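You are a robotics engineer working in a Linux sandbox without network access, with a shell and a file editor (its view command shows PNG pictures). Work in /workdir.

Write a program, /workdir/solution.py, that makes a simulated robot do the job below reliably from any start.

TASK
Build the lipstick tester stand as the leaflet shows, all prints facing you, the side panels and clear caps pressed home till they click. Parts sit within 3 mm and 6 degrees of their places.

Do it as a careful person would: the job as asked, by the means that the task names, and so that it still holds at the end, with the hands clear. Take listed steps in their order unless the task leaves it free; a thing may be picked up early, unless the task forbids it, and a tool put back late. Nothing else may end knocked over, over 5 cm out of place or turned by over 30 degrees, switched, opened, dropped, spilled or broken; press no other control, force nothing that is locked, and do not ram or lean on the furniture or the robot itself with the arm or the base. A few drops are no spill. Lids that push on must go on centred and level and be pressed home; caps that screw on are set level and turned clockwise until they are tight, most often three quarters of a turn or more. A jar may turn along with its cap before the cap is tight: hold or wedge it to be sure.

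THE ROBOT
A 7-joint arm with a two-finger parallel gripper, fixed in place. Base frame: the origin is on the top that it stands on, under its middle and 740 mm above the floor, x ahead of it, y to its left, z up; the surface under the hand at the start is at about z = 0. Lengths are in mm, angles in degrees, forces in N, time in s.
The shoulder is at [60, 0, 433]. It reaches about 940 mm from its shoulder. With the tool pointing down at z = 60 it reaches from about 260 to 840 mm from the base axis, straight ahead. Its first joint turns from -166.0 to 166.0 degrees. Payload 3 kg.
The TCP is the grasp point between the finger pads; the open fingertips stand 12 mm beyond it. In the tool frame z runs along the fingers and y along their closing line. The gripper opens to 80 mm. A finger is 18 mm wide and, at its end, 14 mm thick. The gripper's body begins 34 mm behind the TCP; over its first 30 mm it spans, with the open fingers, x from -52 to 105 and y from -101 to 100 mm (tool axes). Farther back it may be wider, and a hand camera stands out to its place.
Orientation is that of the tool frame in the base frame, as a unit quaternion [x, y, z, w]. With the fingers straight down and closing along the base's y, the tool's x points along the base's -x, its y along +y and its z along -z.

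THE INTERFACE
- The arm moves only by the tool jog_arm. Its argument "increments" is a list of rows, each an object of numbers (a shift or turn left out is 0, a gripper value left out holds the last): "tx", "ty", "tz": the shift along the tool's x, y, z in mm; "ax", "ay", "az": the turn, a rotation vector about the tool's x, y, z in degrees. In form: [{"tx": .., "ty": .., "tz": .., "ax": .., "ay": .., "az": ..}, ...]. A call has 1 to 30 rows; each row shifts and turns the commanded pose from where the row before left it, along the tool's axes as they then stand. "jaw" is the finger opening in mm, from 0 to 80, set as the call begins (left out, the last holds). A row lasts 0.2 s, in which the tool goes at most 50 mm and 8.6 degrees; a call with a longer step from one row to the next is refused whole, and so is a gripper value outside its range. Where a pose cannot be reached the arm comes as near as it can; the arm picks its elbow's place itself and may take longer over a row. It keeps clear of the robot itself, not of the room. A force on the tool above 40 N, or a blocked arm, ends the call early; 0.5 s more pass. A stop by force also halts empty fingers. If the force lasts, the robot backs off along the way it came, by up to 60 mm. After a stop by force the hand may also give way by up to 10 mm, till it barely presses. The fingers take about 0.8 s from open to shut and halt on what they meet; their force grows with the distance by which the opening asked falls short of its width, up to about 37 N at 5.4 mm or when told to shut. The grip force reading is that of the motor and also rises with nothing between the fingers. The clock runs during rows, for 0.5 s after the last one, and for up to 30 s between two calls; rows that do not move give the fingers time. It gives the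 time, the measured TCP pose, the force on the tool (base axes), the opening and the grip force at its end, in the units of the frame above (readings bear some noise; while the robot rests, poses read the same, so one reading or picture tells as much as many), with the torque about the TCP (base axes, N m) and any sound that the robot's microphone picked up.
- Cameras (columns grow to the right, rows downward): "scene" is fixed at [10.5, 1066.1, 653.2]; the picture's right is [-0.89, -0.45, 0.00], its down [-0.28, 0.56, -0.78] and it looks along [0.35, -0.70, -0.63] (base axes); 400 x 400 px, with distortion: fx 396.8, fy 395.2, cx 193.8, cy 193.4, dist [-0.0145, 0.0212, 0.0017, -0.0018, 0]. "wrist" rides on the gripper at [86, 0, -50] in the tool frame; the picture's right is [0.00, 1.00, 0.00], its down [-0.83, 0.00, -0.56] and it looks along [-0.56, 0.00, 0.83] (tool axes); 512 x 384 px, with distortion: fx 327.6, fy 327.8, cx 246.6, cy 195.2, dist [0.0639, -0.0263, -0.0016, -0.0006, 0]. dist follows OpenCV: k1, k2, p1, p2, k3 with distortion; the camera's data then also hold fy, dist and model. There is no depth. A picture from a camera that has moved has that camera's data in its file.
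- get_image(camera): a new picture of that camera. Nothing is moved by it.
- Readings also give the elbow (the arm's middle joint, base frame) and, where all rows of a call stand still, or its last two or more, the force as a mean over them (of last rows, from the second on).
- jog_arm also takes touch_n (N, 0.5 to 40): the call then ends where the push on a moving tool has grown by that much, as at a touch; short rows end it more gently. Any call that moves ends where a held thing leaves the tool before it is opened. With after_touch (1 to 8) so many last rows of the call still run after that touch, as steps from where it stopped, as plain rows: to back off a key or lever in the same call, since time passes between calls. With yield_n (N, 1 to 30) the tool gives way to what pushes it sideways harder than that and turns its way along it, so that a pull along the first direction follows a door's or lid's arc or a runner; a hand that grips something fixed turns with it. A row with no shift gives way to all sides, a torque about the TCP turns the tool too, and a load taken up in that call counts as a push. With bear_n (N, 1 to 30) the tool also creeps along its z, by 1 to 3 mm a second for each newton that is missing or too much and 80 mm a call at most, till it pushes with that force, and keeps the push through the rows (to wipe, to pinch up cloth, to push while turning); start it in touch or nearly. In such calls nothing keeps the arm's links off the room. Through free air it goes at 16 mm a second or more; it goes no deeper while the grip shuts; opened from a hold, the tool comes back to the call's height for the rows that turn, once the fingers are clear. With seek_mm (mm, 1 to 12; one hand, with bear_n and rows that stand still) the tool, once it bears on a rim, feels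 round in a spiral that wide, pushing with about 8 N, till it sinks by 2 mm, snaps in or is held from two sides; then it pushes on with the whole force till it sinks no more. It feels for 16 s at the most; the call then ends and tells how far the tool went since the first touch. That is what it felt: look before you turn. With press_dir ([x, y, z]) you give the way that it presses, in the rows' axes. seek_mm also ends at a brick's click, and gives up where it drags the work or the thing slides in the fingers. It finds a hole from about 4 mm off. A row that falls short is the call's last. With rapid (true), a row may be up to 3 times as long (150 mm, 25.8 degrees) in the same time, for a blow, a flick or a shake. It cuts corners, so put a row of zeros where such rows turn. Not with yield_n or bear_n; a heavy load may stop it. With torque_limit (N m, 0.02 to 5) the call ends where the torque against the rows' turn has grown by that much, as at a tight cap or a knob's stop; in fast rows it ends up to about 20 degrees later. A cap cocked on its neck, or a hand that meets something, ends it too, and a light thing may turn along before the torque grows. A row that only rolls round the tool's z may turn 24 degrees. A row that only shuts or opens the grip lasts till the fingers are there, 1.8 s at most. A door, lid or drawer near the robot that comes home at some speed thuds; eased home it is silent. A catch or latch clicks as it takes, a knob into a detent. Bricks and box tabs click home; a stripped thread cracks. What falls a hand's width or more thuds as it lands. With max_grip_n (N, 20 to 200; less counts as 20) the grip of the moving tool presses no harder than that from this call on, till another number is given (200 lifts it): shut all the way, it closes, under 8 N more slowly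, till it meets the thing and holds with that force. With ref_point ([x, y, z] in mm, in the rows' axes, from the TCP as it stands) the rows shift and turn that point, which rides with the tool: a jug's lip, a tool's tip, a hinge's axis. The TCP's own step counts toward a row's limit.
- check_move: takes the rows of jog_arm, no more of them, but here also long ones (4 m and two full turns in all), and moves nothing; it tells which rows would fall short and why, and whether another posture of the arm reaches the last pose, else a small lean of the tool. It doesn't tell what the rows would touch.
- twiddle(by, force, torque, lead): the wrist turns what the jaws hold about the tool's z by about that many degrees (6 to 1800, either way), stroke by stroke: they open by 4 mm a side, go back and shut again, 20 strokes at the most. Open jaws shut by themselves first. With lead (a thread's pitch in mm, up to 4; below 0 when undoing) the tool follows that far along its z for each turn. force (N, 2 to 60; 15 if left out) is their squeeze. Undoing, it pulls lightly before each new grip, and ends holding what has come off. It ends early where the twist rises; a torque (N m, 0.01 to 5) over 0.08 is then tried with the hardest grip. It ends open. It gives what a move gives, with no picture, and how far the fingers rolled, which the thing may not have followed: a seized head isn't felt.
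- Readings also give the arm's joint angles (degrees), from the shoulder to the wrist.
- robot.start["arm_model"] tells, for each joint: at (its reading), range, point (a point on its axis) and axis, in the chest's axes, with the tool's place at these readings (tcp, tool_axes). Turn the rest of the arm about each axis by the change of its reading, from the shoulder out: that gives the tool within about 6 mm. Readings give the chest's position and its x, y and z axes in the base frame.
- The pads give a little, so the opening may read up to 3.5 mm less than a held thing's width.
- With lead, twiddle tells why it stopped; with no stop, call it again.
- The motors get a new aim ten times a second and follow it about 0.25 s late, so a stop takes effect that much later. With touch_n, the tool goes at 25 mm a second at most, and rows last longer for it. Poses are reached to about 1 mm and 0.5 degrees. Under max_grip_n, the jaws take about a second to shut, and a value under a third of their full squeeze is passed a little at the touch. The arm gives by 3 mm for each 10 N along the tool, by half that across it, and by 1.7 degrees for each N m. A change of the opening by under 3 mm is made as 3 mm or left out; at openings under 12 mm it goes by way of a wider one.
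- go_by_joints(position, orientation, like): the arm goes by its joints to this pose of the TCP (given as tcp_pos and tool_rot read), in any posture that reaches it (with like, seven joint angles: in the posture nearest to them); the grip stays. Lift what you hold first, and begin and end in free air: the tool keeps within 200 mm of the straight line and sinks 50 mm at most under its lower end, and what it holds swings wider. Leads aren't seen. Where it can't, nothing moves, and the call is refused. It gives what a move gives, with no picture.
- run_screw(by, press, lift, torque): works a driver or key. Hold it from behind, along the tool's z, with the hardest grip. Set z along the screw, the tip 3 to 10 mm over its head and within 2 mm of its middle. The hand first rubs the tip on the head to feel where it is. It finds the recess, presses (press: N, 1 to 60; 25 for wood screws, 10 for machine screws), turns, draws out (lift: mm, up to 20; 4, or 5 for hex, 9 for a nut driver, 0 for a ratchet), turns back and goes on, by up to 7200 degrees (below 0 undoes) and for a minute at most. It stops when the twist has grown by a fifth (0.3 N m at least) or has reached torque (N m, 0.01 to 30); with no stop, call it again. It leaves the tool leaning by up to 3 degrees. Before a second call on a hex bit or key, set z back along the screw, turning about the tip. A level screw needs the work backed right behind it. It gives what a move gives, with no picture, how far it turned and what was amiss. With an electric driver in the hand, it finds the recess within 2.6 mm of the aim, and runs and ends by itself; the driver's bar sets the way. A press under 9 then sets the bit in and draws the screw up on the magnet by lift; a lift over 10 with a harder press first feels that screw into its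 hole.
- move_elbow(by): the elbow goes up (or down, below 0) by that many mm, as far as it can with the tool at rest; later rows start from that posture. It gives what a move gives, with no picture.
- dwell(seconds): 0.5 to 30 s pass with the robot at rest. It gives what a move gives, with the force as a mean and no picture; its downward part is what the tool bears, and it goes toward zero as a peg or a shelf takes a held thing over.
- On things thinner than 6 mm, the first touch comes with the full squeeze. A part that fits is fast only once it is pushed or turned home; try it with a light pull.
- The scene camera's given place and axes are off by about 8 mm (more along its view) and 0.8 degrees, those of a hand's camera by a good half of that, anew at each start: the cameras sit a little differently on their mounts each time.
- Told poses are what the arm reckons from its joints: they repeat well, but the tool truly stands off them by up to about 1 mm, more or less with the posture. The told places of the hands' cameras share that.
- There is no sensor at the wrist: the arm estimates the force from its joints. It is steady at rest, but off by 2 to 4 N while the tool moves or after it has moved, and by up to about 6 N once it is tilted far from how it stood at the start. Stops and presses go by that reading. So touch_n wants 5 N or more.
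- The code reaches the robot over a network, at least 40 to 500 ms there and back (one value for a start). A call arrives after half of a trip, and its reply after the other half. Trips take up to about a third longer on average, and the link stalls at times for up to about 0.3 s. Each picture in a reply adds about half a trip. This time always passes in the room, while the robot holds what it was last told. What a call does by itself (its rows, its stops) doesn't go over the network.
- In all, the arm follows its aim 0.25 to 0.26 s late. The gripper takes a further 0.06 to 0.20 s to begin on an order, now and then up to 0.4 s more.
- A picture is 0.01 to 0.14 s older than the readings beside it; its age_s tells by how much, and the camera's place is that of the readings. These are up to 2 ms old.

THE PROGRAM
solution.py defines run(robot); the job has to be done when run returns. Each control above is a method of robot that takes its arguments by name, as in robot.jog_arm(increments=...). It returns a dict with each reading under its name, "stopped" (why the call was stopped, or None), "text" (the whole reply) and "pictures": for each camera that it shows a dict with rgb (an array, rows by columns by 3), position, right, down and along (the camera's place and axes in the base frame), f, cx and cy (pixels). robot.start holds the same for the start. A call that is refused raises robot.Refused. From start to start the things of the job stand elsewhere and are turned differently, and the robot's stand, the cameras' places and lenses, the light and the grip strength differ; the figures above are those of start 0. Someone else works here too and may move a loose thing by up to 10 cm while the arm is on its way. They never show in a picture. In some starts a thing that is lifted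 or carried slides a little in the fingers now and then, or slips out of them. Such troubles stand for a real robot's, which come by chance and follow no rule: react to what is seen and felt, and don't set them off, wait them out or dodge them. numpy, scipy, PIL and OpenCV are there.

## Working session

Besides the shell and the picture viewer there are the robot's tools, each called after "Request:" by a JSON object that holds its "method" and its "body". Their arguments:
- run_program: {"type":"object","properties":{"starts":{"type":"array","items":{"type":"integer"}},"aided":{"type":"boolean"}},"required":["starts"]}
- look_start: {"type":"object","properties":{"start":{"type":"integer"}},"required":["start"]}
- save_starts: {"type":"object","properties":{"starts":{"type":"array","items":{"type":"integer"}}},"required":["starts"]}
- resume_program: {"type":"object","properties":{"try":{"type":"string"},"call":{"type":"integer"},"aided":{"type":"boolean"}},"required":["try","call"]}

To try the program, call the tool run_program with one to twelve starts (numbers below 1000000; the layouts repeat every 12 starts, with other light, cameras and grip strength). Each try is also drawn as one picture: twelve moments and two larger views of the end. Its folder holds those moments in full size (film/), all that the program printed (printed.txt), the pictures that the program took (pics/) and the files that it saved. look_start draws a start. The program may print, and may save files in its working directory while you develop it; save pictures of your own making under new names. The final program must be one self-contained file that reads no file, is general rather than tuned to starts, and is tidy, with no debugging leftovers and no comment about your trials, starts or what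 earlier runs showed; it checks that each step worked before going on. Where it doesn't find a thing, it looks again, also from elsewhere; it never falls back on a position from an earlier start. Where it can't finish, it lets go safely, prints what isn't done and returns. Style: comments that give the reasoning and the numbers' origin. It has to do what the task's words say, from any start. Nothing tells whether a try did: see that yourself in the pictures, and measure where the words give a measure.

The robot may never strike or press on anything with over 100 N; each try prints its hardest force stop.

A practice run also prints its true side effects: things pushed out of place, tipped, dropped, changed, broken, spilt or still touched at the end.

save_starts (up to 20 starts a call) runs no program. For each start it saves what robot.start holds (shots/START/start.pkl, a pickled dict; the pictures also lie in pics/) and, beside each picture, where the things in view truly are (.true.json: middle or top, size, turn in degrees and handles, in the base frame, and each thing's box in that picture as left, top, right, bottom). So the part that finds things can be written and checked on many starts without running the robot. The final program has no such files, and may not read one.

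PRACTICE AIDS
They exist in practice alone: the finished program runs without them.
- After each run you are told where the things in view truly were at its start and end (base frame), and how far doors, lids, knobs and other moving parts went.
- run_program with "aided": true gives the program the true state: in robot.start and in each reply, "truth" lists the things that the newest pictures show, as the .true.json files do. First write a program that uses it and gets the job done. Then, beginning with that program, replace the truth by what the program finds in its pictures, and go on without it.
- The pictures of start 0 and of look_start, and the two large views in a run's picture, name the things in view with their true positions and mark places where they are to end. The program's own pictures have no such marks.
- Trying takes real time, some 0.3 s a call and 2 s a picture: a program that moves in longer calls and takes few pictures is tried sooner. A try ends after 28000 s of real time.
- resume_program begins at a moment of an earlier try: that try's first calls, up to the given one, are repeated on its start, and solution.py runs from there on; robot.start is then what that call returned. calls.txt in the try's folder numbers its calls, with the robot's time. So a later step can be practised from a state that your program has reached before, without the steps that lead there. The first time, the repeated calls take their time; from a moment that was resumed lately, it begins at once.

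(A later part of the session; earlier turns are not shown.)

```bash
cd /workdir && wc -l src/* && cat build.sh && cat src/a_shapes.py
```

```text
  292 src/a_shapes.py
  311 src/b_arm.py
  228 src/c_plan.py
  333 src/d_eyes.py
  340 src/e_scout.py
  321 src/f_job.py
 1825 total
cd /workdir; cat src/*.py > core.py
"""Build the lipstick tester stand as its leaflet shows.

The hand camera is first calibrated on the plinth. Every part is then found by
its colours, measured by fitting its outline, picked with a grasp that also
suits its place, measured again in the fingers, felt into its seat and checked.
A part that was moved or dropped is simply looked for again.

Units are mm, degrees and N. A pose is a 4 x 4 matrix in the base frame. Each
part's own frame has its origin under its middle, z up and its print facing -y.
"""
import heapq
from collections import namedtuple
from functools import cached_property

import cv2
import numpy as np
from scipy.ndimage import gaussian_filter1d
from scipy.spatial.transform import Rotation


# ------------------------------------------------------------------ geometry

X, Y, Z = np.eye(3)


def shift(x=0.0, y=0.0, z=0.0):
    T = np.eye(4)
    T[:3, 3] = x, y, z
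    return T


def turn(axis, degrees):
    return rigid(Rotation.from_euler(axis, degrees, degrees=True).as_matrix())


def rigid(R, p=(0, 0, 0)):
    T = shift(*p)
    T[:3, :3] = R
    return T


def twist(v):
    """The pose for a shift v[:3] and a rotation vector v[3:]."""
    return rigid(cv2.Rodrigues(np.radians(v[3:6]))[0], v[:3])


def twists(v):
    """The same for a stack of them."""
    T = np.tile(np.eye(4), (len(v), 1, 1))
    T[:, :3, :3], T[:, :3, 3] = Rotation.from_rotvec(v[:, 3:], degrees=True).as_matrix(), v[:, :3]
    return T


def untwist(T):
    return np.r_[T[:3, 3], Rotation.from_matrix(T[:3, :3]).as_rotvec(degrees=True)]


def inv(T):
    return np.linalg.inv(T)


def apply(T, points):
    """Points moved by one pose, or by each of a stack of poses."""
    moved = np.asarray(points) @ np.swapaxes(T[..., :3, :3], -1, -2)
    return moved + (T[:3, 3] if T.ndim == 2 else T[:, None, :3, 3])


def norm(v):
    return np.sqrt(np.sum(np.square(v), axis=-1))


def unit(v):
    return v / np.maximum(norm(v), 1e-9)[..., None]


def heading(v):
    return np.degrees(np.arctan2(v[1], v[0]))


def angle(a, b):
    return np.degrees(np.arccos(np.clip(unit(a) @ unit(b), -1, 1)))


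def raised(T, height):
    return shift(z=height) @ T


def hand_down(yaw, lean=0.0):
    """Tool axes, fingers down, the camera looking towards `yaw`. A positive
    lean swings the fingertips that way too, and so lowers the camera."""
    return turn('z', yaw) @ turn('y', 180 - lean)


# -------------------------------------------------------------------- shapes

def spread(half, step):
    """A column of values across -1..1: the middles of pieces of 2 * half at most `step` long."""
    count = int(np.ceil(2 * half / step))
    return (2 * np.arange(count)[:, None] + 1) / count - 1


class Solid(namedtuple('Solid', 'round centre half colour')):
    """A box, or a cylinder along z."""

    def distance(self, points):
        d = np.abs(points - self.centre.astype(points.dtype))
        x, y, z = (d[..., i] for i in range(3))
        z = z - self.half[2]
        if self.round:
            x = y = np.hypot(x, y) - self.half[0]
            outside = np.hypot(np.maximum(x, 0), np.maximum(z, 0))
        else:
            x, y = x - self.half[0], y - self.half[1]
            outside = np.sqrt(sum(np.maximum(c, 0) ** 2 for c in (x, y, z)))
        return outside + np.minimum(np.maximum(np.maximum(x, y), z), 0)

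    def skin(self, step):
        """Points about `step` apart on the surface, edges included."""
        x, y, z = (np.linspace(-1, 1, int(np.ceil(2 * h / step)) + 1) for h in self.half)
        if self.round:
            a = np.linspace(0, 2 * np.pi, max(8, int(6.3 * self.half[0] / step)), endpoint=False)
            grid = np.array([(np.cos(t), np.sin(t), h) for t in a for h in z] + [(0, 0, -1), (0, 0, 1)])
        else:
            grid = np.stack(np.meshgrid(x, y, z), -1).reshape(-1, 3)
            grid = grid[np.abs(grid).max(1) == 1]
        return self.centre + grid * self.half

    def patches(self, step):
        """The surface cut into patches: their middles, and their normals scaled by their areas."""
        cuts = [spread(h, step) for h in self.half]
        if self.round:
            radius, a = self.half[0], np.pi * spread(np.pi * self.half[0], min(step, 0.8 * self.half[0]))
            ring = np.cos(a) * X + np.sin(a) * Y
            side = np.vstack([ring + z * Z for z in cuts[2]])
            faces = [(side, side * (X + Y), 4 * np.pi * radius * self.half[2])]
            faces += [(np.vstack([0.7 * ring[::2], 0 * Z]) + end * Z, end * Z, np.pi * radius ** 2) for end in (-1, 1)]
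        else:
            faces = [(np.array([i * u + j * v + end * w for i in cuts[k - 2] for j in cuts[k - 1]]), end * w,
                      4 * (self.half @ u) * (self.half @ v))
                     for k, (u, v, w) in enumerate(((Y, Z, X), (Z, X, Y), (X, Y, Z))) for end in (-1, 1)]
        return (self.centre + np.vstack([p for p, _, _ in faces]) * self.half,
                np.vstack([np.broadcast_to(n, p.shape) * area / len(p) for p, n, area in faces]))

    def edges(self, eye, step):
        """Points on the edges, and on a cylinder's flanks as seen from `eye`, with their tangents."""
        if self.round:
            a = np.pi * spread(np.pi * self.half[0], step)
            lines = [(np.cos(a) * X + np.sin(a) * Y + end * Z, np.cos(a) * Y - np.sin(a) * X) for end in (-1, 1)]
            eye = (eye - self.centre)[:2]
            wide = np.arccos(min(self.half[0] / norm(eye), 1))
            lines += [(np.cos(a) * X + np.sin(a) * Y + spread(self.half[2], step) * Z, Z)
                      for a in np.radians(heading(eye)) + [-wide, wide]]
        else:
            lines = [(spread(self.half @ u, step) * u + i * v + j * w, u)
                     for u, v, w in ((X, Y, Z), (Y, Z, X), (Z, X, Y)) for i in (-1, 1) for j in (-1, 1)]
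        return (self.centre + np.vstack([p for p, _ in lines]) * self.half,
                np.vstack([np.broadcast_to(t, p.shape) for p, t in lines]))

    def span(self, eye, rays):
        """Where the lines eye + t * ray enter and leave; enter > leave for a miss."""
        eye = eye - self.centre
        safe = np.where(np.abs(rays) < 1e-9, 1e-9, rays)
        a, b = (-self.half - eye) / safe, (self.half - eye) / safe
        enter, leave = np.minimum(a, b), np.maximum(a, b)
        if not self.round:
            return enter.max(-1), leave.min(-1)
        flat = np.sum(safe[..., :2] ** 2, -1)
        middle = -(safe[..., :2] @ eye[:2]) / flat
        square = middle ** 2 - (eye[:2] @ eye[:2] - self.half[0] ** 2) / flat
        reach = np.where(square > 0, np.sqrt(np.abs(square)), -1e9)
        return np.maximum(enter[..., 2], middle - reach), np.minimum(leave[..., 2], middle + reach)


def box(x, y, z, colour=''):
    """Each of x, y and z is a range, or a width about zero."""
    spans = np.array([s if np.ndim(s) else (-s / 2, s / 2) for s in (x, y, z)], float)
    return Solid(False, spans.mean(1), np.diff(spans)[:, 0] / 2, colour)


def rod(diameter, z, colour='', x=0.0, y=0.0):
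    across = np.array([-diameter, diameter]) / 2
    return box(x + across, y + across, z, colour)._replace(round=True)


# The kit, measured on rectified close-ups from the calibrated hand camera.
SHADES = ('violet', 'cocoa', 'sand', 'ruby', 'coral', 'peony')
SHAPES = {
    'plinth': [box(286.6, 143.6, (0, 20), 'any')],
    'panel': [box(6, 100, (0, 26), 'maroon'), box(6, (0, 50), (0, 62), 'maroon'),
              box(6, (-36, -20), (0, 48), 'maroon'), box(6, (20, 36), (0, 84), 'maroon')],
    'white': [box(216, 34, (0, 18))],
    'grey': [box(216, 34, (0, 18))],
    'cap': [rod(20.7, (0, 43.8), 'clear')],
    'pot': [rod(40, (0.3, 44), 'teal'), rod(41, (44, 54), 'white')],
    'card': [box(170, 3, (0, 200), 'white')],
    'tray': [box(197, 147, (0, 18))],
    'rack': [box(192, (-70, 132), (0, 26))],
    'leaflet': [box(423, (0, 4), (0, 303), 'white')],
    'easel': [box(423, (70, 230), (0, 130))],
    'mount': [box((-190, 146), (-131, 213), (60, 100)), rod(270, (0, 60))],
    'column': [rod(165, (100, 500))],
    'pole': [rod(80, (100, 1200))],
    # Keep-outs: the wall, the shop's goods beside the kit's patch, and all that is not yet surveyed.
    'wall': [box(3000, (0, 400), (0, 1200))],
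    'goods': [box((0, 400), 900, (0, 140))],
    'sign': [box((0, 400), (0, 400), (0, 320))],
    'unseen': [box(4000, 4000, (-50, 0))],
}
KEEP_OUTS = ('easel', 'wall', 'goods', 'sign', 'unseen')
SHAPES.update({shade: [rod(20.6, (0, 36), shade), rod(15.9, (36, 56), 'gold'), rod(12, (56, 72), shade)]
               for shade in SHADES})
# Prints and holes, as skins that only the camera cares about. The sides of the
# plinth and the bars mirror the table, so that their tops alone show their colour.
MARKS = {
    'plinth': [box(286.6, 143.6, (19.9, 20.01), 'black')],
    'card': [box(170, (-1.6, -1.5), (0, 145), 'pink'), box(170, (-1.6, -1.5), (145, 200))],
    'tray': [rod(22.5, (18, 18.1), 'hole', 51.5 * (i - 1.5), 51.5 * (j - 1)) for i in range(4) for j in range(3)],
}
MARKS.update({bar: [box(216, 34, (18, 18.1), bar)] + [rod(22.4, (18.1, 18.2), 'hole', x) for x in (-54, 0, 54)]
              for bar in ('white', 'grey')})
MARKS.update({shade: [rod(12.2, (65, 76), 'any')] for shade in SHADES})  # the tip is cut aslant


class Thing:
    def __init__(self, kind, pose, margin=0.0):
        self.kind, self.pose = kind, pose
        self.solids = SHAPES[kind]
        self.looks = self.solids + MARKS.get(kind, [])
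        self.coloured = [s for s in self.looks if s.colour not in ('', 'any')]
        self.margin = margin  # how much more room it needs, being less well known
        self.seat = None  # its place on the stand, once it is there
        self.home = False  # if it has clicked there, where it has to
        self.sure = False  # if it is known which way round it is
        self.askew = False  # if it leans on something
        self.steady = False  # if it has been missed, but turned out not to have moved
        self.cleared = False  # if it is known to be out of the stand's shadow
        self.mishaps = 0
        self.round = self.solids[0].round
        self.height = max(s.centre[2] + s.half[2] for s in self.solids)

    def skin(self, step=10):
        return np.vstack([s.skin(step) for s in self.solids])

    def middle(self):
        return apply(self.pose, [0, 0, self.height / 2])

    def upright(self):
        return self.pose[2, 2] > 0.9

    def hit(self, eye, rays):
        """For each ray, how far it goes to the thing, and the solid that it meets."""
        back = inv(self.pose)
        spans = np.array([s.span(apply(back, eye), rays @ back[:3, :3].T) for s in self.looks])
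        depth = np.where((spans[:, 0] < spans[:, 1]) & (spans[:, 0] > 0), spans[:, 0], np.inf)
        return depth.min(0), depth.argmin(0)

    def distance(self, points):
        local = apply(inv(self.pose).astype(points.dtype), points)
        return np.min([s.distance(local) for s in self.solids], axis=0) - self.margin


# The hand in the tool frame, from the given figures and pictures of its sides:
# palm, body, the block opposite the camera, the camera and its stalk.
HAND = np.vstack([
    box(38, 196, (-40, -34)).skin(9), box(46, 206, (-60, -44)).skin(14),
    box(60, 206, (-115, -75)).skin(25), box((-54, -30), 34, (-82, -45)).skin(9),
    apply(shift(94, 0, -66) @ turn('y', -34), box(26, 30, 26).skin(9)),
    apply(shift(55, 0, -85) @ turn('y', -25), box(60, 10, 10).skin(10)),
    box(88, (-92, 60), (-165, -115)).skin(28)])
FINGER = np.vstack([box(18, (0, 14), (-8, 12)).skin(5), box(20, (6, 22), (-18, -14)).skin(7),
                    box(21, (12, 27), (-34, -23)).skin(7)])


def fingers(opening):
    one = FINGER + [0, opening / 2, 0]
    return np.vstack([one, one * [1, -1, 1]])


def room_around(points, things, enough=30.0):
    """For each of a stack of point sets, its least distance to the things."""
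    points = points.astype(np.float32)
    room = np.full(len(points), enough)
    for thing in things:
        corners = apply(thing.pose, thing.skin(1e3))
        pad = enough + thing.margin + 0.1 * thing.solids[0].half[0] * thing.round
        low, high = corners.min(0) - pad, corners.max(0) + pad
        near = points[..., 2] < high[2]
        for i in range(2):
            near &= (points[..., i] > low[i]) & (points[..., i] < high[i])
        if near.any():
            np.minimum.at(room, np.nonzero(near)[0], thing.distance(points[near]))
    return room
```

```bash
cd /workdir && cat src/b_arm.py
```

```text
# ---------------------------------------------------------------- kinematics

class Kinematics:
    """The arm as robot.start describes it. Joint angles are in degrees, and
    every method takes a stack of them, to weigh many candidates at once."""

    def __init__(self, start):
        model = start['arm_model']
        chest = shift(*start['chest position'])
        self.at = np.array(model['at'])
        self.low, self.high = np.array(model['range']).T
        self.points = apply(chest, model['point'])
        self.axes = unit(np.array(model['axis']))
        tool_axes = Rotation.from_matrix(np.array(model['tool_axes']).T).as_matrix()
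        self.tool = chest @ rigid(tool_axes, model['tcp'])
        self.shoulder = self.points[0]

    def forward(self, q):
        """The tool's poses, and a point and the direction of each joint's axis."""
        R, t = np.tile(np.eye(3), (len(q), 1, 1)), np.zeros((len(q), 3))
        points, axes = [], []
        for point, axis, change in zip(self.points, self.axes, np.radians(q - self.at).T):
            points.append(R @ point + t)
            axes.append(R @ axis)
            K, change = np.cross(np.eye(3), axis), change[:, None, None]
            R = R @ (np.eye(3) + np.sin(change) * K + (1 - np.cos(change)) * (K @ K))
            t = points[-1] - R @ point
        T = np.tile(np.eye(4), (len(q), 1, 1))
        T[:, :3, :3], T[:, :3, 3] = R, t
        return T @ self.tool, np.stack(points, 1), np.stack(axes, 1)

    def solve(self, goals, q, rounds=14, settle=False):
        """Damped least squares from the postures q. To `settle` is to use the spare
        freedom to keep the elbow up and the joints off their limits. Gives q and if it fits."""
        q = np.array(np.broadcast_to(q, (len(goals), 7)))
        for k in range(rounds + 1):
            T, points, axes = self.forward(q)
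            spin = Rotation.from_matrix(goals[:, :3, :3] @ T[:, :3, :3].transpose(0, 2, 1))
            miss = np.hstack([(goals - T)[:, :3, 3] / 300, spin.as_rotvec()])
            if k == rounds:
                return q, norm(miss) < 0.002
            J = np.concatenate([np.cross(axes, T[:, None, :3, 3] - points) / 300, axes], 2)
            pull = np.maximum(self.low + 15 - q, 0) - np.maximum(q - self.high + 15, 0)
            weight = (pull != 0) * 1.0
            pull[:, 2], weight[:, 2] = -q[:, 2], 0.1
            weight *= 0.03 * 0.7 ** k if settle and k < rounds - 5 else 0
            damping = 1e-5 + 0.1 * np.sum(miss ** 2, 1)
            normal = J @ J.transpose(0, 2, 1) + (weight + damping[:, None])[:, None] * np.eye(7)
            want = J @ miss[..., None] + (weight * np.radians(pull))[..., None]
            step = np.degrees(np.linalg.solve(normal, want)[..., 0])
            step *= np.minimum(1, 30 / (np.abs(step).max(1) + 1e-9))[:, None]
            q = np.clip(q + step, self.low + 0.5, self.high - 0.5)

    def within(self, goals):
        """A quick test of reach: up to the wrist, 207 mm behind the TCP, the links add up to 808 mm."""
        return norm(goals[:, :3, 3] - 207 * goals[:, :3, 2] - self.shoulder) < 808

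    def postures(self, goals):
        """The easiest posture for each goal and its strain, infinite if there
        is none. Wrist bent either way and straight are tried in turn."""
        best, strain = np.zeros((len(goals), 7)), np.full(len(goals), np.inf)
        wrists = goals[:, :3, 3] - 207 * goals[:, :3, 2] - self.shoulder
        for swing, bend in ((0, 0), (-25, 70), (25, -70), (0, 140), (0, -140)):
            todo = np.nonzero((strain > 3) & self.within(goals))[0]
            if not len(todo):
                break
            q = np.tile([0.0, 25, swing, 115, bend, 40, 0], (len(todo), 1))
            q[:, 0] = heading(wrists[todo].T) - swing
            rest = inv(self.forward(q)[0]) @ goals[todo]
            roll = np.degrees(np.arctan2(rest[:, 1, 0] - rest[:, 0, 1], rest[:, 0, 0] + rest[:, 1, 1]))
            lowest = (self.low[6] + self.high[6]) / 2 - 180
            q[:, 6] = (roll - lowest) % 360 + lowest
            q, fits = self.solve(goals[todo], q, 30, settle=True)
            new = np.where(fits, self.strain(q), np.inf)
            better = new < strain[todo]
            best[todo[better]], strain[todo[better]] = q[better], new[better]
        return best, strain

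    def strain(self, q):
        """Grows near a joint's limit, with a swung elbow and with a straight one."""
        spare = np.minimum(q - self.low, self.high - q)
        spare[:, 3] = np.minimum(spare[:, 3], 0.6 * np.abs(q[:, 3] - 27))
        return np.sum(np.maximum(1 - spare / 15, 0) ** 2, 1) * 8 + np.abs(q[:, 2]) / 25 + (q[:, 4] / 100) ** 2


# -------------------------------------------------------------------- motion

class Trouble(Exception):
    """A step did not work out; the caller looks again and tries anew."""


class NoWay(Trouble):
    """There is no room for a move, which therefore was not begun."""


class Lost(Trouble):
    """A thing is not where it should be; `places` are where to look for it."""

    def __init__(self, thing, places=None):
        super().__init__(f'the {thing.kind} is not where it should be')
        self.thing, self.places = thing, [thing.middle()] if places is None else places


class Arm:
    """Moves the tool, keeping clear of `things`."""

    def __init__(self, robot):
        self.robot = robot
        self.kin = Kinematics(robot.start)
        self.things = [Thing('mount', shift(), 4), Thing('pole', shift(-150, 180)),
                       Thing('column', shift(*self.kin.shoulder[:2]), 10)]
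        self.held = self.hold = None  # the thing in the fingers, and its pose in the tool frame
        self.grip = 0.0  # the opening with which it was taken
        self.random = np.random.default_rng(0)
        self.clicked = False  # set by a click, cleared by whoever listens for one
        self.reply = robot.start
        self.take(robot.start)
        self.aim = self.pose

    def take(self, reply):
        """Note a reply's readings, and raise the alarm if the fingers have shut on nothing."""
        self.reply, before = reply, np.array(self.reply['tcp_pos'])
        self.pose = rigid(Rotation.from_quat(reply['tool_rot']).as_matrix(), reply['tcp_pos'])
        self.q = np.array(reply['joint angles'])
        self.width = reply['width']
        self.clicked |= any(sound in str(reply.get('heard')) for sound in ('snap', 'click'))
        if self.held and (self.width < 0.4 * self.grip or 'left the tool' in str(reply['stopped'])):
            thing, self.held, self.aim = self.held, None, self.pose
            raise Lost(thing, [(before + self.pose[:3, 3]) / 2, before])
        return reply

    def obstacles(self, but=()):
        return [t for t in self.things if t is not self.held and t not in but]

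    def bodies(self, but=()):
        """The obstacles that are really there, and so can hide something."""
        return [t for t in self.obstacles(but) if t.kind not in KEEP_OUTS]

    def hand_room(self, poses, opening, but=(), enough=30.0):
        """Room around the hand. The fingertips may come right down to the table."""
        body, tips = apply(poses, HAND), apply(poses, fingers(opening))
        room = room_around(np.hstack([body, tips]), self.obstacles(but), enough)
        room = np.minimum(room, 2 * body[..., 2].min(1))
        return np.where(tips[..., 2].min(1) < 0, -1, room)

    def link_room(self, q):
        """Room around the forearm and wrist, as balls 62 mm in radius (they
        bulge by 75 mm along the sixth axis), and between hand and upper arm."""
        T, joints, axes = self.kin.forward(q)
        elbow, wrist, flange = joints[:, 3], joints[:, 5], joints[:, 6]
        balls = [elbow + (wrist - elbow) * s for s in np.linspace(0, 1, 7)]
        balls += [wrist + 75 * axes[:, 5], wrist + 65 * axes[:, 5] + (elbow - wrist) / 4]
        balls = np.stack(balls + [flange - back * T[:, :3, 2] for back in (60, 107, 135)], 1)
        outer = [t for t in self.obstacles() if t.kind != 'column']
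        room = np.minimum(room_around(balls, outer, 100.0), balls[..., 2].min(1)) - 62
        upper = np.stack([joints[:, 1] + (elbow - joints[:, 1]) * s for s in (0.2, 0.5, 0.8)], 1)
        gaps = norm(apply(T, HAND[::12])[:, :, None] - upper[:, None])
        return np.minimum(room, gaps.min((1, 2)) - 85)

    def path_room(self, q):
        """Room at each posture of a free move, for the load too."""
        poses = self.kin.forward(q)[0]
        points = [HAND[::2], fingers(self.width)[::2]]
        if self.held:
            points.append(apply(self.hold, self.held.skin(12)))
        points = apply(poses, np.vstack(points))
        room = np.minimum(room_around(points, self.obstacles()), points[..., 2].min(1))
        return np.minimum(room, self.link_room(q))

    def jog(self, goals, step=30.0, still=0, **options):
        """Go through the poses in straight lines, then stand for `still` rows."""
        rows, here = [], self.aim
        for goal in np.reshape(goals, (-1, 4, 4)):
            way = untwist(inv(here) @ goal)
            count = int(np.ceil(max(norm(way[:3]) / step, norm(way[3:]) / 7, 1e-6)))
            stops = [twist(way * k / count) for k in range(count + 1)]
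            rows += [untwist(inv(a) @ b) for a, b in zip(stops, stops[1:])]
            here = goal
        rows += [np.zeros(6)] * still
        rows = [dict(zip(('tx', 'ty', 'tz', 'ax', 'ay', 'az'), map(float, row))) for row in rows]
        for first in range(0, len(rows), 30):
            if self.take(self.robot.jog_arm(increments=rows[first:first + 30], **options))['stopped']:
                break
        feeling = self.reply['stopped'] or 'bear_n' in options or 'yield_n' in options
        self.aim = self.pose if feeling or not self.is_at(here, 2.5) else here
        return self.reply

    def is_at(self, goal, within):
        miss = untwist(inv(self.pose) @ goal)
        return norm(miss[:3]) < within and norm(miss[3:]) < within

    def line(self, goal, step=30.0, **options):
        """Go straight to a pose. After a press the robot's own aim lies deeper
        than the tool, by an untold amount, which a second try makes up."""
        for _ in range(2):
            if self.jog(goal, step, **options)['stopped']:
                break
            if self.is_at(goal, 2.5):
                return
        raise Trouble(f"a move fell short ({self.reply['stopped']})")

    def jaws(self, opening, still=1, **options):
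        return self.jog(self.aim, still=still, jaw=float(opening), **options)

    def swing(self, q, longest=50.0):
        """Go to the posture q by the joints. Over a long leg the robot may
        choose a way of its own, so no joint turns by more than `longest`."""
        for stop in np.linspace(self.q, q, int(np.abs(q - self.q).max() / longest) + 2)[1:]:
            goal = self.kin.forward(stop[None])[0][0]
            try:
                self.take(self.robot.go_by_joints(
                    position=goal[:3, 3].tolist(), like=stop.tolist(),
                    orientation=Rotation.from_matrix(goal[:3, :3]).as_quat().tolist()))
            except self.robot.Refused as refusal:
                if longest < 10:
                    raise Trouble(f'a move was refused ({refusal})') from None
                self.swing(stop, longest / 2)
            self.aim = self.pose
            if self.reply['stopped'] or not self.is_at(goal, 6):
                raise Trouble(f"a move fell short ({self.reply['stopped']})")

    def column(self, pose, q):
        """Heights straight above a pose that the arm can rise to, with their postures."""
        heights = np.array([0, 20, 45, 75, 110, 150, 200, 260.0])
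        above, fits = self.kin.solve(np.array([raised(pose, h) for h in heights]), q)
        above[0], fits[0] = q, True
        room = self.path_room(above)
        fits[1:] &= (room[1:] >= min(room[0], 10) - 3) & (np.abs(np.diff(above, axis=0)).max(1) < 35)
        good = np.logical_and.accumulate(fits)
        good &= room >= min(room[good].max(), 10)
        return heights[good], above[good]

    def is_free(self, a, b, room_a, room_b, wanted):
        """If the joints can go straight from a to b, with the wanted room except
        near tighter ends, and within what go_by_joints allows the tool."""
        q = np.linspace(a, b, int(np.abs(b - a).max() / 2.5) + 5)
        tcp = self.kin.forward(q)[0][:, :3, 3]
        if (tcp[:, 2].min() < min(tcp[0, 2], tcp[-1, 2]) - 35
                or norm(tcp - np.linspace(tcp[0], tcp[-1], len(q))).max() > 150):
            return False
        need = np.minimum(wanted, np.minimum(room_a - 2 + 0.2 * norm(tcp - tcp[0]),
                                             room_b - 2 + 0.2 * norm(tcp - tcp[-1])))
        return all((self.path_room(q[k::4]) >= need[k::4]).all() for k in (2, 0, 1, 3))

    def detours(self, q, other):
        """Random postures: some a little above q, some on the way from
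        it to a high posture in which the tool is over all on the table."""
        pose = self.kin.forward(q[None])[0][0]
        steps = self.random.normal([0, 0, 50, 0, 0, 0], [70, 70, 50, 8, 8, 8], (30, 6))
        steps[:8, 2:] = 5, 0, 0, 0  # level ones lead out from under something
        close, fits = self.kin.solve(np.array([shift(*s[:3]) @ pose @ twist(s * [0, 0, 0, 1, 1, 1])
                                               for s in steps]), q)
        between = q + (other - q) * self.random.uniform(-0.1, 0.5, (15, 1))
        high = np.array([[b[0] + b[2], -10, 0, 130, 0, 60, b[6] + b[4]] for b in between])
        far = between + (high - between) * self.random.uniform(0.2, 1, (15, 1))
        return np.clip(np.vstack([close[fits], far]), self.kin.low + 3, self.kin.high - 3)

    def route(self, goal, q_goal, rooms=(20, 20, 12, 12, 8, 8)):
        """A free way: straight up, across by the joints, and straight down.
        Low ways come first, so that a load has least far to fall. It is the
        shortest path through a few postures, each leg tested only when needed.
        If there is none, other postures are tried, and with less room."""
        lifts, first = self.column(self.pose, self.q)
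        drops, last = self.column(goal, q_goal)
        vias = np.vstack([self.detours(first[min(3, len(first) - 1)], q_goal),
                          self.detours(last[min(3, len(last) - 1)], self.q)])
        nodes = np.vstack([first, last, vias[self.path_room(vias) > rooms[0] + 0.5]])
        room, z = self.path_room(nodes), self.kin.forward(nodes)[0][:, 2, 3]
        queue, done = [(lift, i, (i,)) for i, lift in enumerate(lifts)], set()
        for _ in range(6000):
            if not queue:
                break
            cost, i, path = heapq.heappop(queue)
            if i < 0:
                return lifts[path[0]], nodes[list(path)]
            j = path[max(len(path) - 2, 0)]
            if i in done or (j != i and not self.is_free(nodes[j], nodes[i], room[j], room[i], rooms[0])):
                continue
            done.add(i)
            if 0 <= i - len(first) < len(last):
                heapq.heappush(queue, (cost + drops[i - len(first)], -1, path))
            for k in set(range(len(first), len(nodes))) - done:
                leg = 150 + np.abs(nodes[k] - nodes[i]).max() + 0.3 * (z[i] + z[k])
                heapq.heappush(queue, (cost + leg, k, path + (k,)))
        if len(rooms) == 1:
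            raise NoWay('there is no free way')
        return self.route(goal, q_goal, rooms[1:])

    def travel(self, goal, q_goal=None):
        """Go to a pose in free air."""
        if q_goal is None:
            q, strain = self.kin.postures(goal[None])
            if not np.isfinite(strain[0]):
                raise NoWay('a pose is out of reach')
            q_goal = q[0]
        near = np.abs(q_goal - self.q).max() < 25
        if near:
            room = self.path_room(np.linspace(self.q, q_goal, 8))
            near = room.min() > min(room[0], room[-1], 14) - 1
        if not near:
            for _ in range(3):  # on the way up the robot picks its own posture
                lift, stops = self.route(goal, q_goal)
                if lift:
                    self.line(raised(self.pose, lift))
                if np.abs(stops[0] - self.q).max() < 12:
                    break
            for q in stops[1:]:
                self.swing(q)
        self.line(goal)
```

```bash
cd /workdir && cat src/c_plan.py
```

```text
# ------------------------------------------------------------------ grasping

# pose: of the tool in the part's frame; width: of the part there; cost: 0 for the
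# best hold; slack: how much wider the part is to fingers that come askew.
Grasp = namedtuple('Grasp', 'pose width cost slack', defaults=[0])
# Where the tool is to be, the arm's posture at the start of its last straight
# stretch, that start, and the finger opening that fits in there.
Stance = namedtuple('Stance', 'cost pose q start opening')
NO_STANCE = Stance(np.inf, None, None, None, None)
Way = namedtuple('Way', 'cost grasp stance')


def tip_depth(lean):
    """How far the lowest corner of a leaning finger (18 mm wide) is under the TCP."""
    return 12.7 * abs(np.cos(np.radians(lean))) + 9 * abs(np.sin(np.radians(lean)))


def round_grasps(thing):
    """Side grasps; a lean of 0 is from the part's top. Those near 45 degrees
    suit a part both lying and standing, so they can turn it upright."""
    radius = thing.solids[0].half[0]
    for lean in (0, 10, -10, 20, -20, 30, -30, 38, -38, 45, -45):
        if thing.kind in SHADES:  # by the sleeve, since the palm must clear the tip
            height, width = 37 + tip_depth(lean), 16
        else:
            height, width = thing.height - 14, 2 * radius
        yield Grasp(shift(z=height) @ hand_down(0, lean), width, (lean / 25) ** 2)
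    for lean in (45, 50, 70, 90, -90, -110, -135):
        back = max(0, tip_depth(90 - lean) + 1 - radius) * np.sign(lean)  # tips off the table
        height = {'cap': 28, 'pot': 34}.get(thing.kind, 31) if abs(lean) < 60 else 22
        yield Grasp(shift(-back, 0, height) @ hand_down(0, lean), 2 * radius, 1 + (abs(lean) - 45) / 45)


def awkward_round_grasps(thing, random):
    """Random grasps that come askew, by the ends or with the very fingertips,
    to fetch a part from beside something or from the end of the arm's reach."""
    radius, lipstick, standing = thing.solids[0].half[0], thing.kind in SHADES, abs(thing.pose[2, 2]) > 0.7
    width, side = 16 if lipstick and standing else 2 * radius, resting_poses(thing)[1]
    for yaw, lean, tilt, off in random.uniform([0, -52, -15, 0], [360, 52, 15, 1], (60 if standing else 900, 4)):
        tool = turn('z', yaw) @ turn('x', tilt) @ hand_down(0, lean)
        skew = abs(tilt) if standing else 90 - abs(90 - yaw % 180)
        sin, cos = np.sin(np.radians(skew)), np.cos(np.radians(skew))
        span = min(thing.height * sin + width * cos, (width + 18 * sin) / cos)  # over the ends, or a pad's edges
        tips = [apply(tool, finger)[:, 2].min() for finger in np.split(fingers(span + 6), 2)]
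        cost = 4 + (tilt / 9) ** 2 + 4 * sin * cos
        if standing:
            height = 37 - min(tips) if lipstick else thing.height - 14
            tool = shift(*-off * 12 * tool[:2, 2], height) @ tool
            yield Grasp(tool, width, cost + 3 * off ** 2, 2 * np.ceil((span - width) / 2))
        elif max(tips) - min(tips) < radius - 1 and (skew < 35 or not lipstick):  # its tip is soft
            along = -6 - 12 * off if lipstick else (2 * off - 1) * max(0, 10 - skew / 4)
            tool = shift(along, 0, max(radius, 1.5 - min(tips))) @ tool
            yield Grasp(inv(side) @ tool, width, cost, 2 * np.ceil((span - width) / 2))


def hold_of(grasp):
    """The part's pose in the shut fingers: taken up to 40 degrees askew, it turns square to the pads."""
    hold = inv(grasp.pose)
    if grasp.slack and abs(hold[1, 2]) < 0.65:
        return rigid(Rotation.align_vectors(hold[:3, 2] * (X + Z), hold[:3, 2])[0].as_matrix()) @ hold
    return hold


def flat_grasps(thing):
    """Grasps across the part's thickness, from above."""
    for side in (1, -1):
        for lean in (0, 10, -10, 20, -20, 30, -30):
            cost = (lean / 20) ** 2
            if thing.kind == 'panel':  # on the tall half, but near the middle
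                yield Grasp(shift(0, 9, 56 + abs(lean) / 7) @ hand_down(90 * side, lean), 6, cost)
            elif thing.kind == 'card':  # off the middle, so that the camera sees down one edge
                if lean <= 0:
                    yield Grasp(shift(-28 * side, 0, 182 - lean / 6) @ hand_down(90 - 90 * side, lean), 3, cost)
            elif abs(lean) <= 20:
                for along, tips in ((0, 2), (27, 2), (-27, 2), (0, 9)):  # a shallow hold lifts the palm
                    yield Grasp(shift(along, 0, tip_depth(lean) + tips) @ hand_down(90 - 90 * side, lean),
                                34, cost + abs(along) / 12 + (tips - 2) / 3)


def awkward_flat_grasps(thing, random):
    """Random grasps across any of the boxes that make up a fallen part."""
    down, floor = -thing.pose[2, :3], apply(thing.pose, thing.skin(1e3))[:, 2].min()
    pad = np.array([(x, 0, z) for x in np.arange(-8, 9, 2) for z in np.arange(-7, 12, 2)])  # 4 mm2 a point
    for _ in range(1200):
        solid = thing.solids[random.integers(len(thing.solids))]
        across = np.eye(3)[random.integers(3)] * random.choice([-1, 1])
        width = 2 * abs(solid.half @ across)
        if width > 64 or abs(down @ across) > 0.75:
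            continue
        along = unit(down - (down @ across) * across)
        point = solid.centre + solid.half * random.uniform(-1, 1, 3) * (1 - np.abs(across))
        lean = np.clip(random.normal(0, 50), -45, 45)  # 45 degrees either way stands a flat part up
        tool = rigid(np.c_[np.cross(across, along), across, along], point) @ turn('y', lean)
        hand = np.vstack([fingers(width + 6), fingers(max(width + 12, 14)), HAND])
        sunk = floor + 1.2 - apply(thing.pose @ tool, hand[:2 * len(FINGER)])[:, 2].min()
        tool = tool @ shift(z=-max(sunk, 0) / (down @ tool[:3, 2]))
        area = 4 * np.sum(solid.distance(apply(tool, pad)) < 0)
        way_in = apply(thing.pose @ tool, np.vstack([hand, hand - 15 * Z, hand - 30 * Z]))
        if area > 15 and thing.distance(way_in).min() + thing.margin > 1.5:
            yield Grasp(tool, width, 3 + 100 / area + norm(point - Z * thing.height / 3) / 15)


def grasps_for(thing):
    return list(round_grasps(thing) if thing.round else flat_grasps(thing))


def awkward_grasps_for(thing, random):
    return list((awkward_round_grasps if thing.round else awkward_flat_grasps)(thing, random))


def resting_poses(thing):
    """A part upright, on its side, and if it is not round on its other faces, its middle over the origin."""
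    turns = [('y', 0), ('y', 90)] + [('y', -90), ('x', 90), ('x', -90), ('x', 180)] * (not thing.round)
    poses = [turn(*t) @ shift(z=-thing.height / 2) for t in turns]
    return [raised(pose, -apply(pose, thing.solids[0].skin(1e3) if thing.round else thing.skin(1e3))[:, 2].min())
            for pose in poses]


class Planner:
    """Chooses grasps that have room and can be reached at both ends of a move."""

    def __init__(self, arm, scout):
        self.arm, self.scout = arm, scout

    def stances(self, thing, poses, grasps, rise=None, but=()):
        """For each pose of the thing and each grasp, the best stance. To pick,
        the tool comes along its axis; to set down, from `rise` mm above."""
        index, tools = [], []
        holds = [inv(hold_of(grasp)) if rise else grasp.pose for grasp in grasps]
        for i, pose in enumerate(poses):
            spins = [0]
            if thing.round:  # if it lies, its x axis is spun to point down or up
                spins = range(0, 360, 15) if abs(pose[2, 2]) > 0.7 else heading(-pose[2]) + np.array([0, 180])
            spun = pose @ np.array([turn('z', spin) for spin in spins])
            for j, hold in enumerate(holds):
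                steep = [T for T in spun @ hold if T[2, 2] < -0.6 and (abs(T[2, 1]) < 0.3 or not thing.round)]
                tools += steep
                index += [(i, j)] * len(steep)
        best = [[NO_STANCE] * len(grasps) for _ in poses]
        if not tools:
            return best
        index, tools, kin = np.array(index), np.array(tools), self.arm.kin
        starts = shift(z=rise) @ tools if rise else tools @ shift(z=-55)
        widths = np.array([grasps[j].width + grasps[j].slack for j in index[:, 1]])
        cost, opening = np.full(len(tools), np.inf), widths + 0.0
        for gap, penalty in ((12, 0), (6, 1.5)):  # the fingers open less where it is tight
            for width in set(widths):
                todo = np.nonzero((widths == width) & (cost > penalty) & kin.within(tools))[0]
                room = np.full(len(todo), 12.0)
                for path in (tools, (tools + starts) / 2, starts, raised(tools, 25)):
                    live = room > 1
                    if live.any():
                        room[live] = np.minimum(room[live], self.arm.hand_room(
                            path[todo[live]], max(width + gap, 14), (thing, *but), 12.0))
                new = np.where(room > 1, ((12 - room) / 3.5) ** 2 + penalty, np.inf)
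                opening[todo[new < cost[todo]]] = max(width + gap, 14)
                cost[todo] = np.minimum(cost[todo], new)
        live = np.nonzero(np.isfinite(cost))[0]
        if len(live):
            q, strain = kin.postures(tools[live])
            q_start, fits = kin.solve(starts[live], q)
            fits &= np.isfinite(strain) & (np.abs(q_start - q).max(1) < 40)
            fits &= np.minimum(self.arm.link_room(q), self.arm.link_room(q_start)) > 8
            total = cost[live] + (strain + kin.strain(q_start)) / 2
            for k in np.nonzero(fits)[0]:
                n = live[k]
                i, j = index[n]
                if total[k] < best[i][j].cost:
                    best[i][j] = Stance(total[k], tools[n], q_start[k], starts[n], opening[n])
        return best

    def ways(self, thing, but=()):
        """The ways to pick a thing up, were the things `but` gone; the best first."""
        ways = []
        for awkward in (False, True):
            if all(way.cost > 9 for way in ways) or not (thing.round or thing.upright()):
                grasps = awkward_grasps_for(thing, self.arm.random) if awkward else grasps_for(thing)
                stances = self.stances(thing, [thing.pose], grasps, but=but)[0]
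                ways += [Way(g.cost + s.cost, g, s) for g, s in zip(grasps, stances) if s is not NO_STANCE]
        return sorted(ways, key=lambda way: way.cost)

    def ease(self, thing, but):
        return min([way.cost for way in self.ways(thing, but)], default=np.inf)

    def spots(self, thing):
        """Free places on the table in front of the stand, the roomiest first."""
        grid = apply(self.scout.plinth.pose, [(x, y, 12) for x in range(-260, 181, 40) for y in range(-390, -119, 30)])
        reach = norm(grid[:, :2] - self.arm.kin.shoulder[:2])
        grid = grid[(reach > 330) & (reach < 640) & (self.scout.inland(grid) > 90)]  # it might roll
        room = room_around(grid[:, None], self.arm.obstacles([thing]), 130.0)
        chosen = []
        for k in np.argsort(-room):
            if all(norm(grid[k] - c) > 70 for c in chosen):
                chosen.append(grid[k])
        return chosen[:5]

    def rests(self, thing, pose):
        """A resting pose at the free places, turned every way."""
        yaws = [0] if thing.round and pose[2, 2] > 0.9 else range(0, 360, 30)
        rests = np.array([shift(*spot[:2]) @ turn('z', yaw) @ pose for spot in self.spots(thing) for yaw in yaws])
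        return rests[room_around(apply(rests, thing.skin()), self.arm.obstacles([thing])) > 25] if len(rests) else []

    def plan(self, thing, seat, rise, but, limit):
        """The way to pick a thing up, and where to set it down: in its seat or,
        if that costs over `limit`, at a place from where it is better to take."""
        ways, choices = self.ways(thing)[:24 if thing.round else None], []
        if limit > 0:
            seated = self.stances(thing, [seat], [way.grasp for way in ways], rise, but)[0]
            choices += [(way.cost + down.cost, way, seat) for way, down in zip(ways, seated)]
        if ways and thing.kind != 'card' and all(cost > limit for cost, _, _ in choices):  # it can't be had flat
            ways = ways[:10] if thing.round else ways[::len(ways) // 40 + 1]
            for pose in resting_poses(thing):
                grasps, rests = grasps_for(thing), self.rests(thing, pose)
                if not thing.round and pose[2, 2] < 0.9:
                    grasps = awkward_grasps_for(Thing(thing.kind, pose), self.arm.random)
                seated = self.stances(thing, [seat], grasps, rise, but)[0]
                grasps = [g._replace(cost=g.cost + s.cost) for g, s in zip(grasps, seated) if s is not NO_STANCE]
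                grasps = sorted(grasps, key=lambda grasp: grasp.cost)[:16]
                for rest, downs, ups in zip(rests, self.stances(thing, rests, [way.grasp for way in ways], 35),
                                            self.stances(thing, rests, grasps)):
                    later = min([40] + [grasp.cost + up.cost for grasp, up in zip(grasps, ups)])
                    choices += [((way.cost + down.cost) / 2 + later + 3, way, rest) for way, down in zip(ways, downs)]
        cost, way, rest = min(choices, key=lambda choice: choice[0], default=(np.inf, None, None))
        if not np.isfinite(cost):
            raise NoWay(f'no grasp of the {thing.kind} has room')
        return way, rest
```

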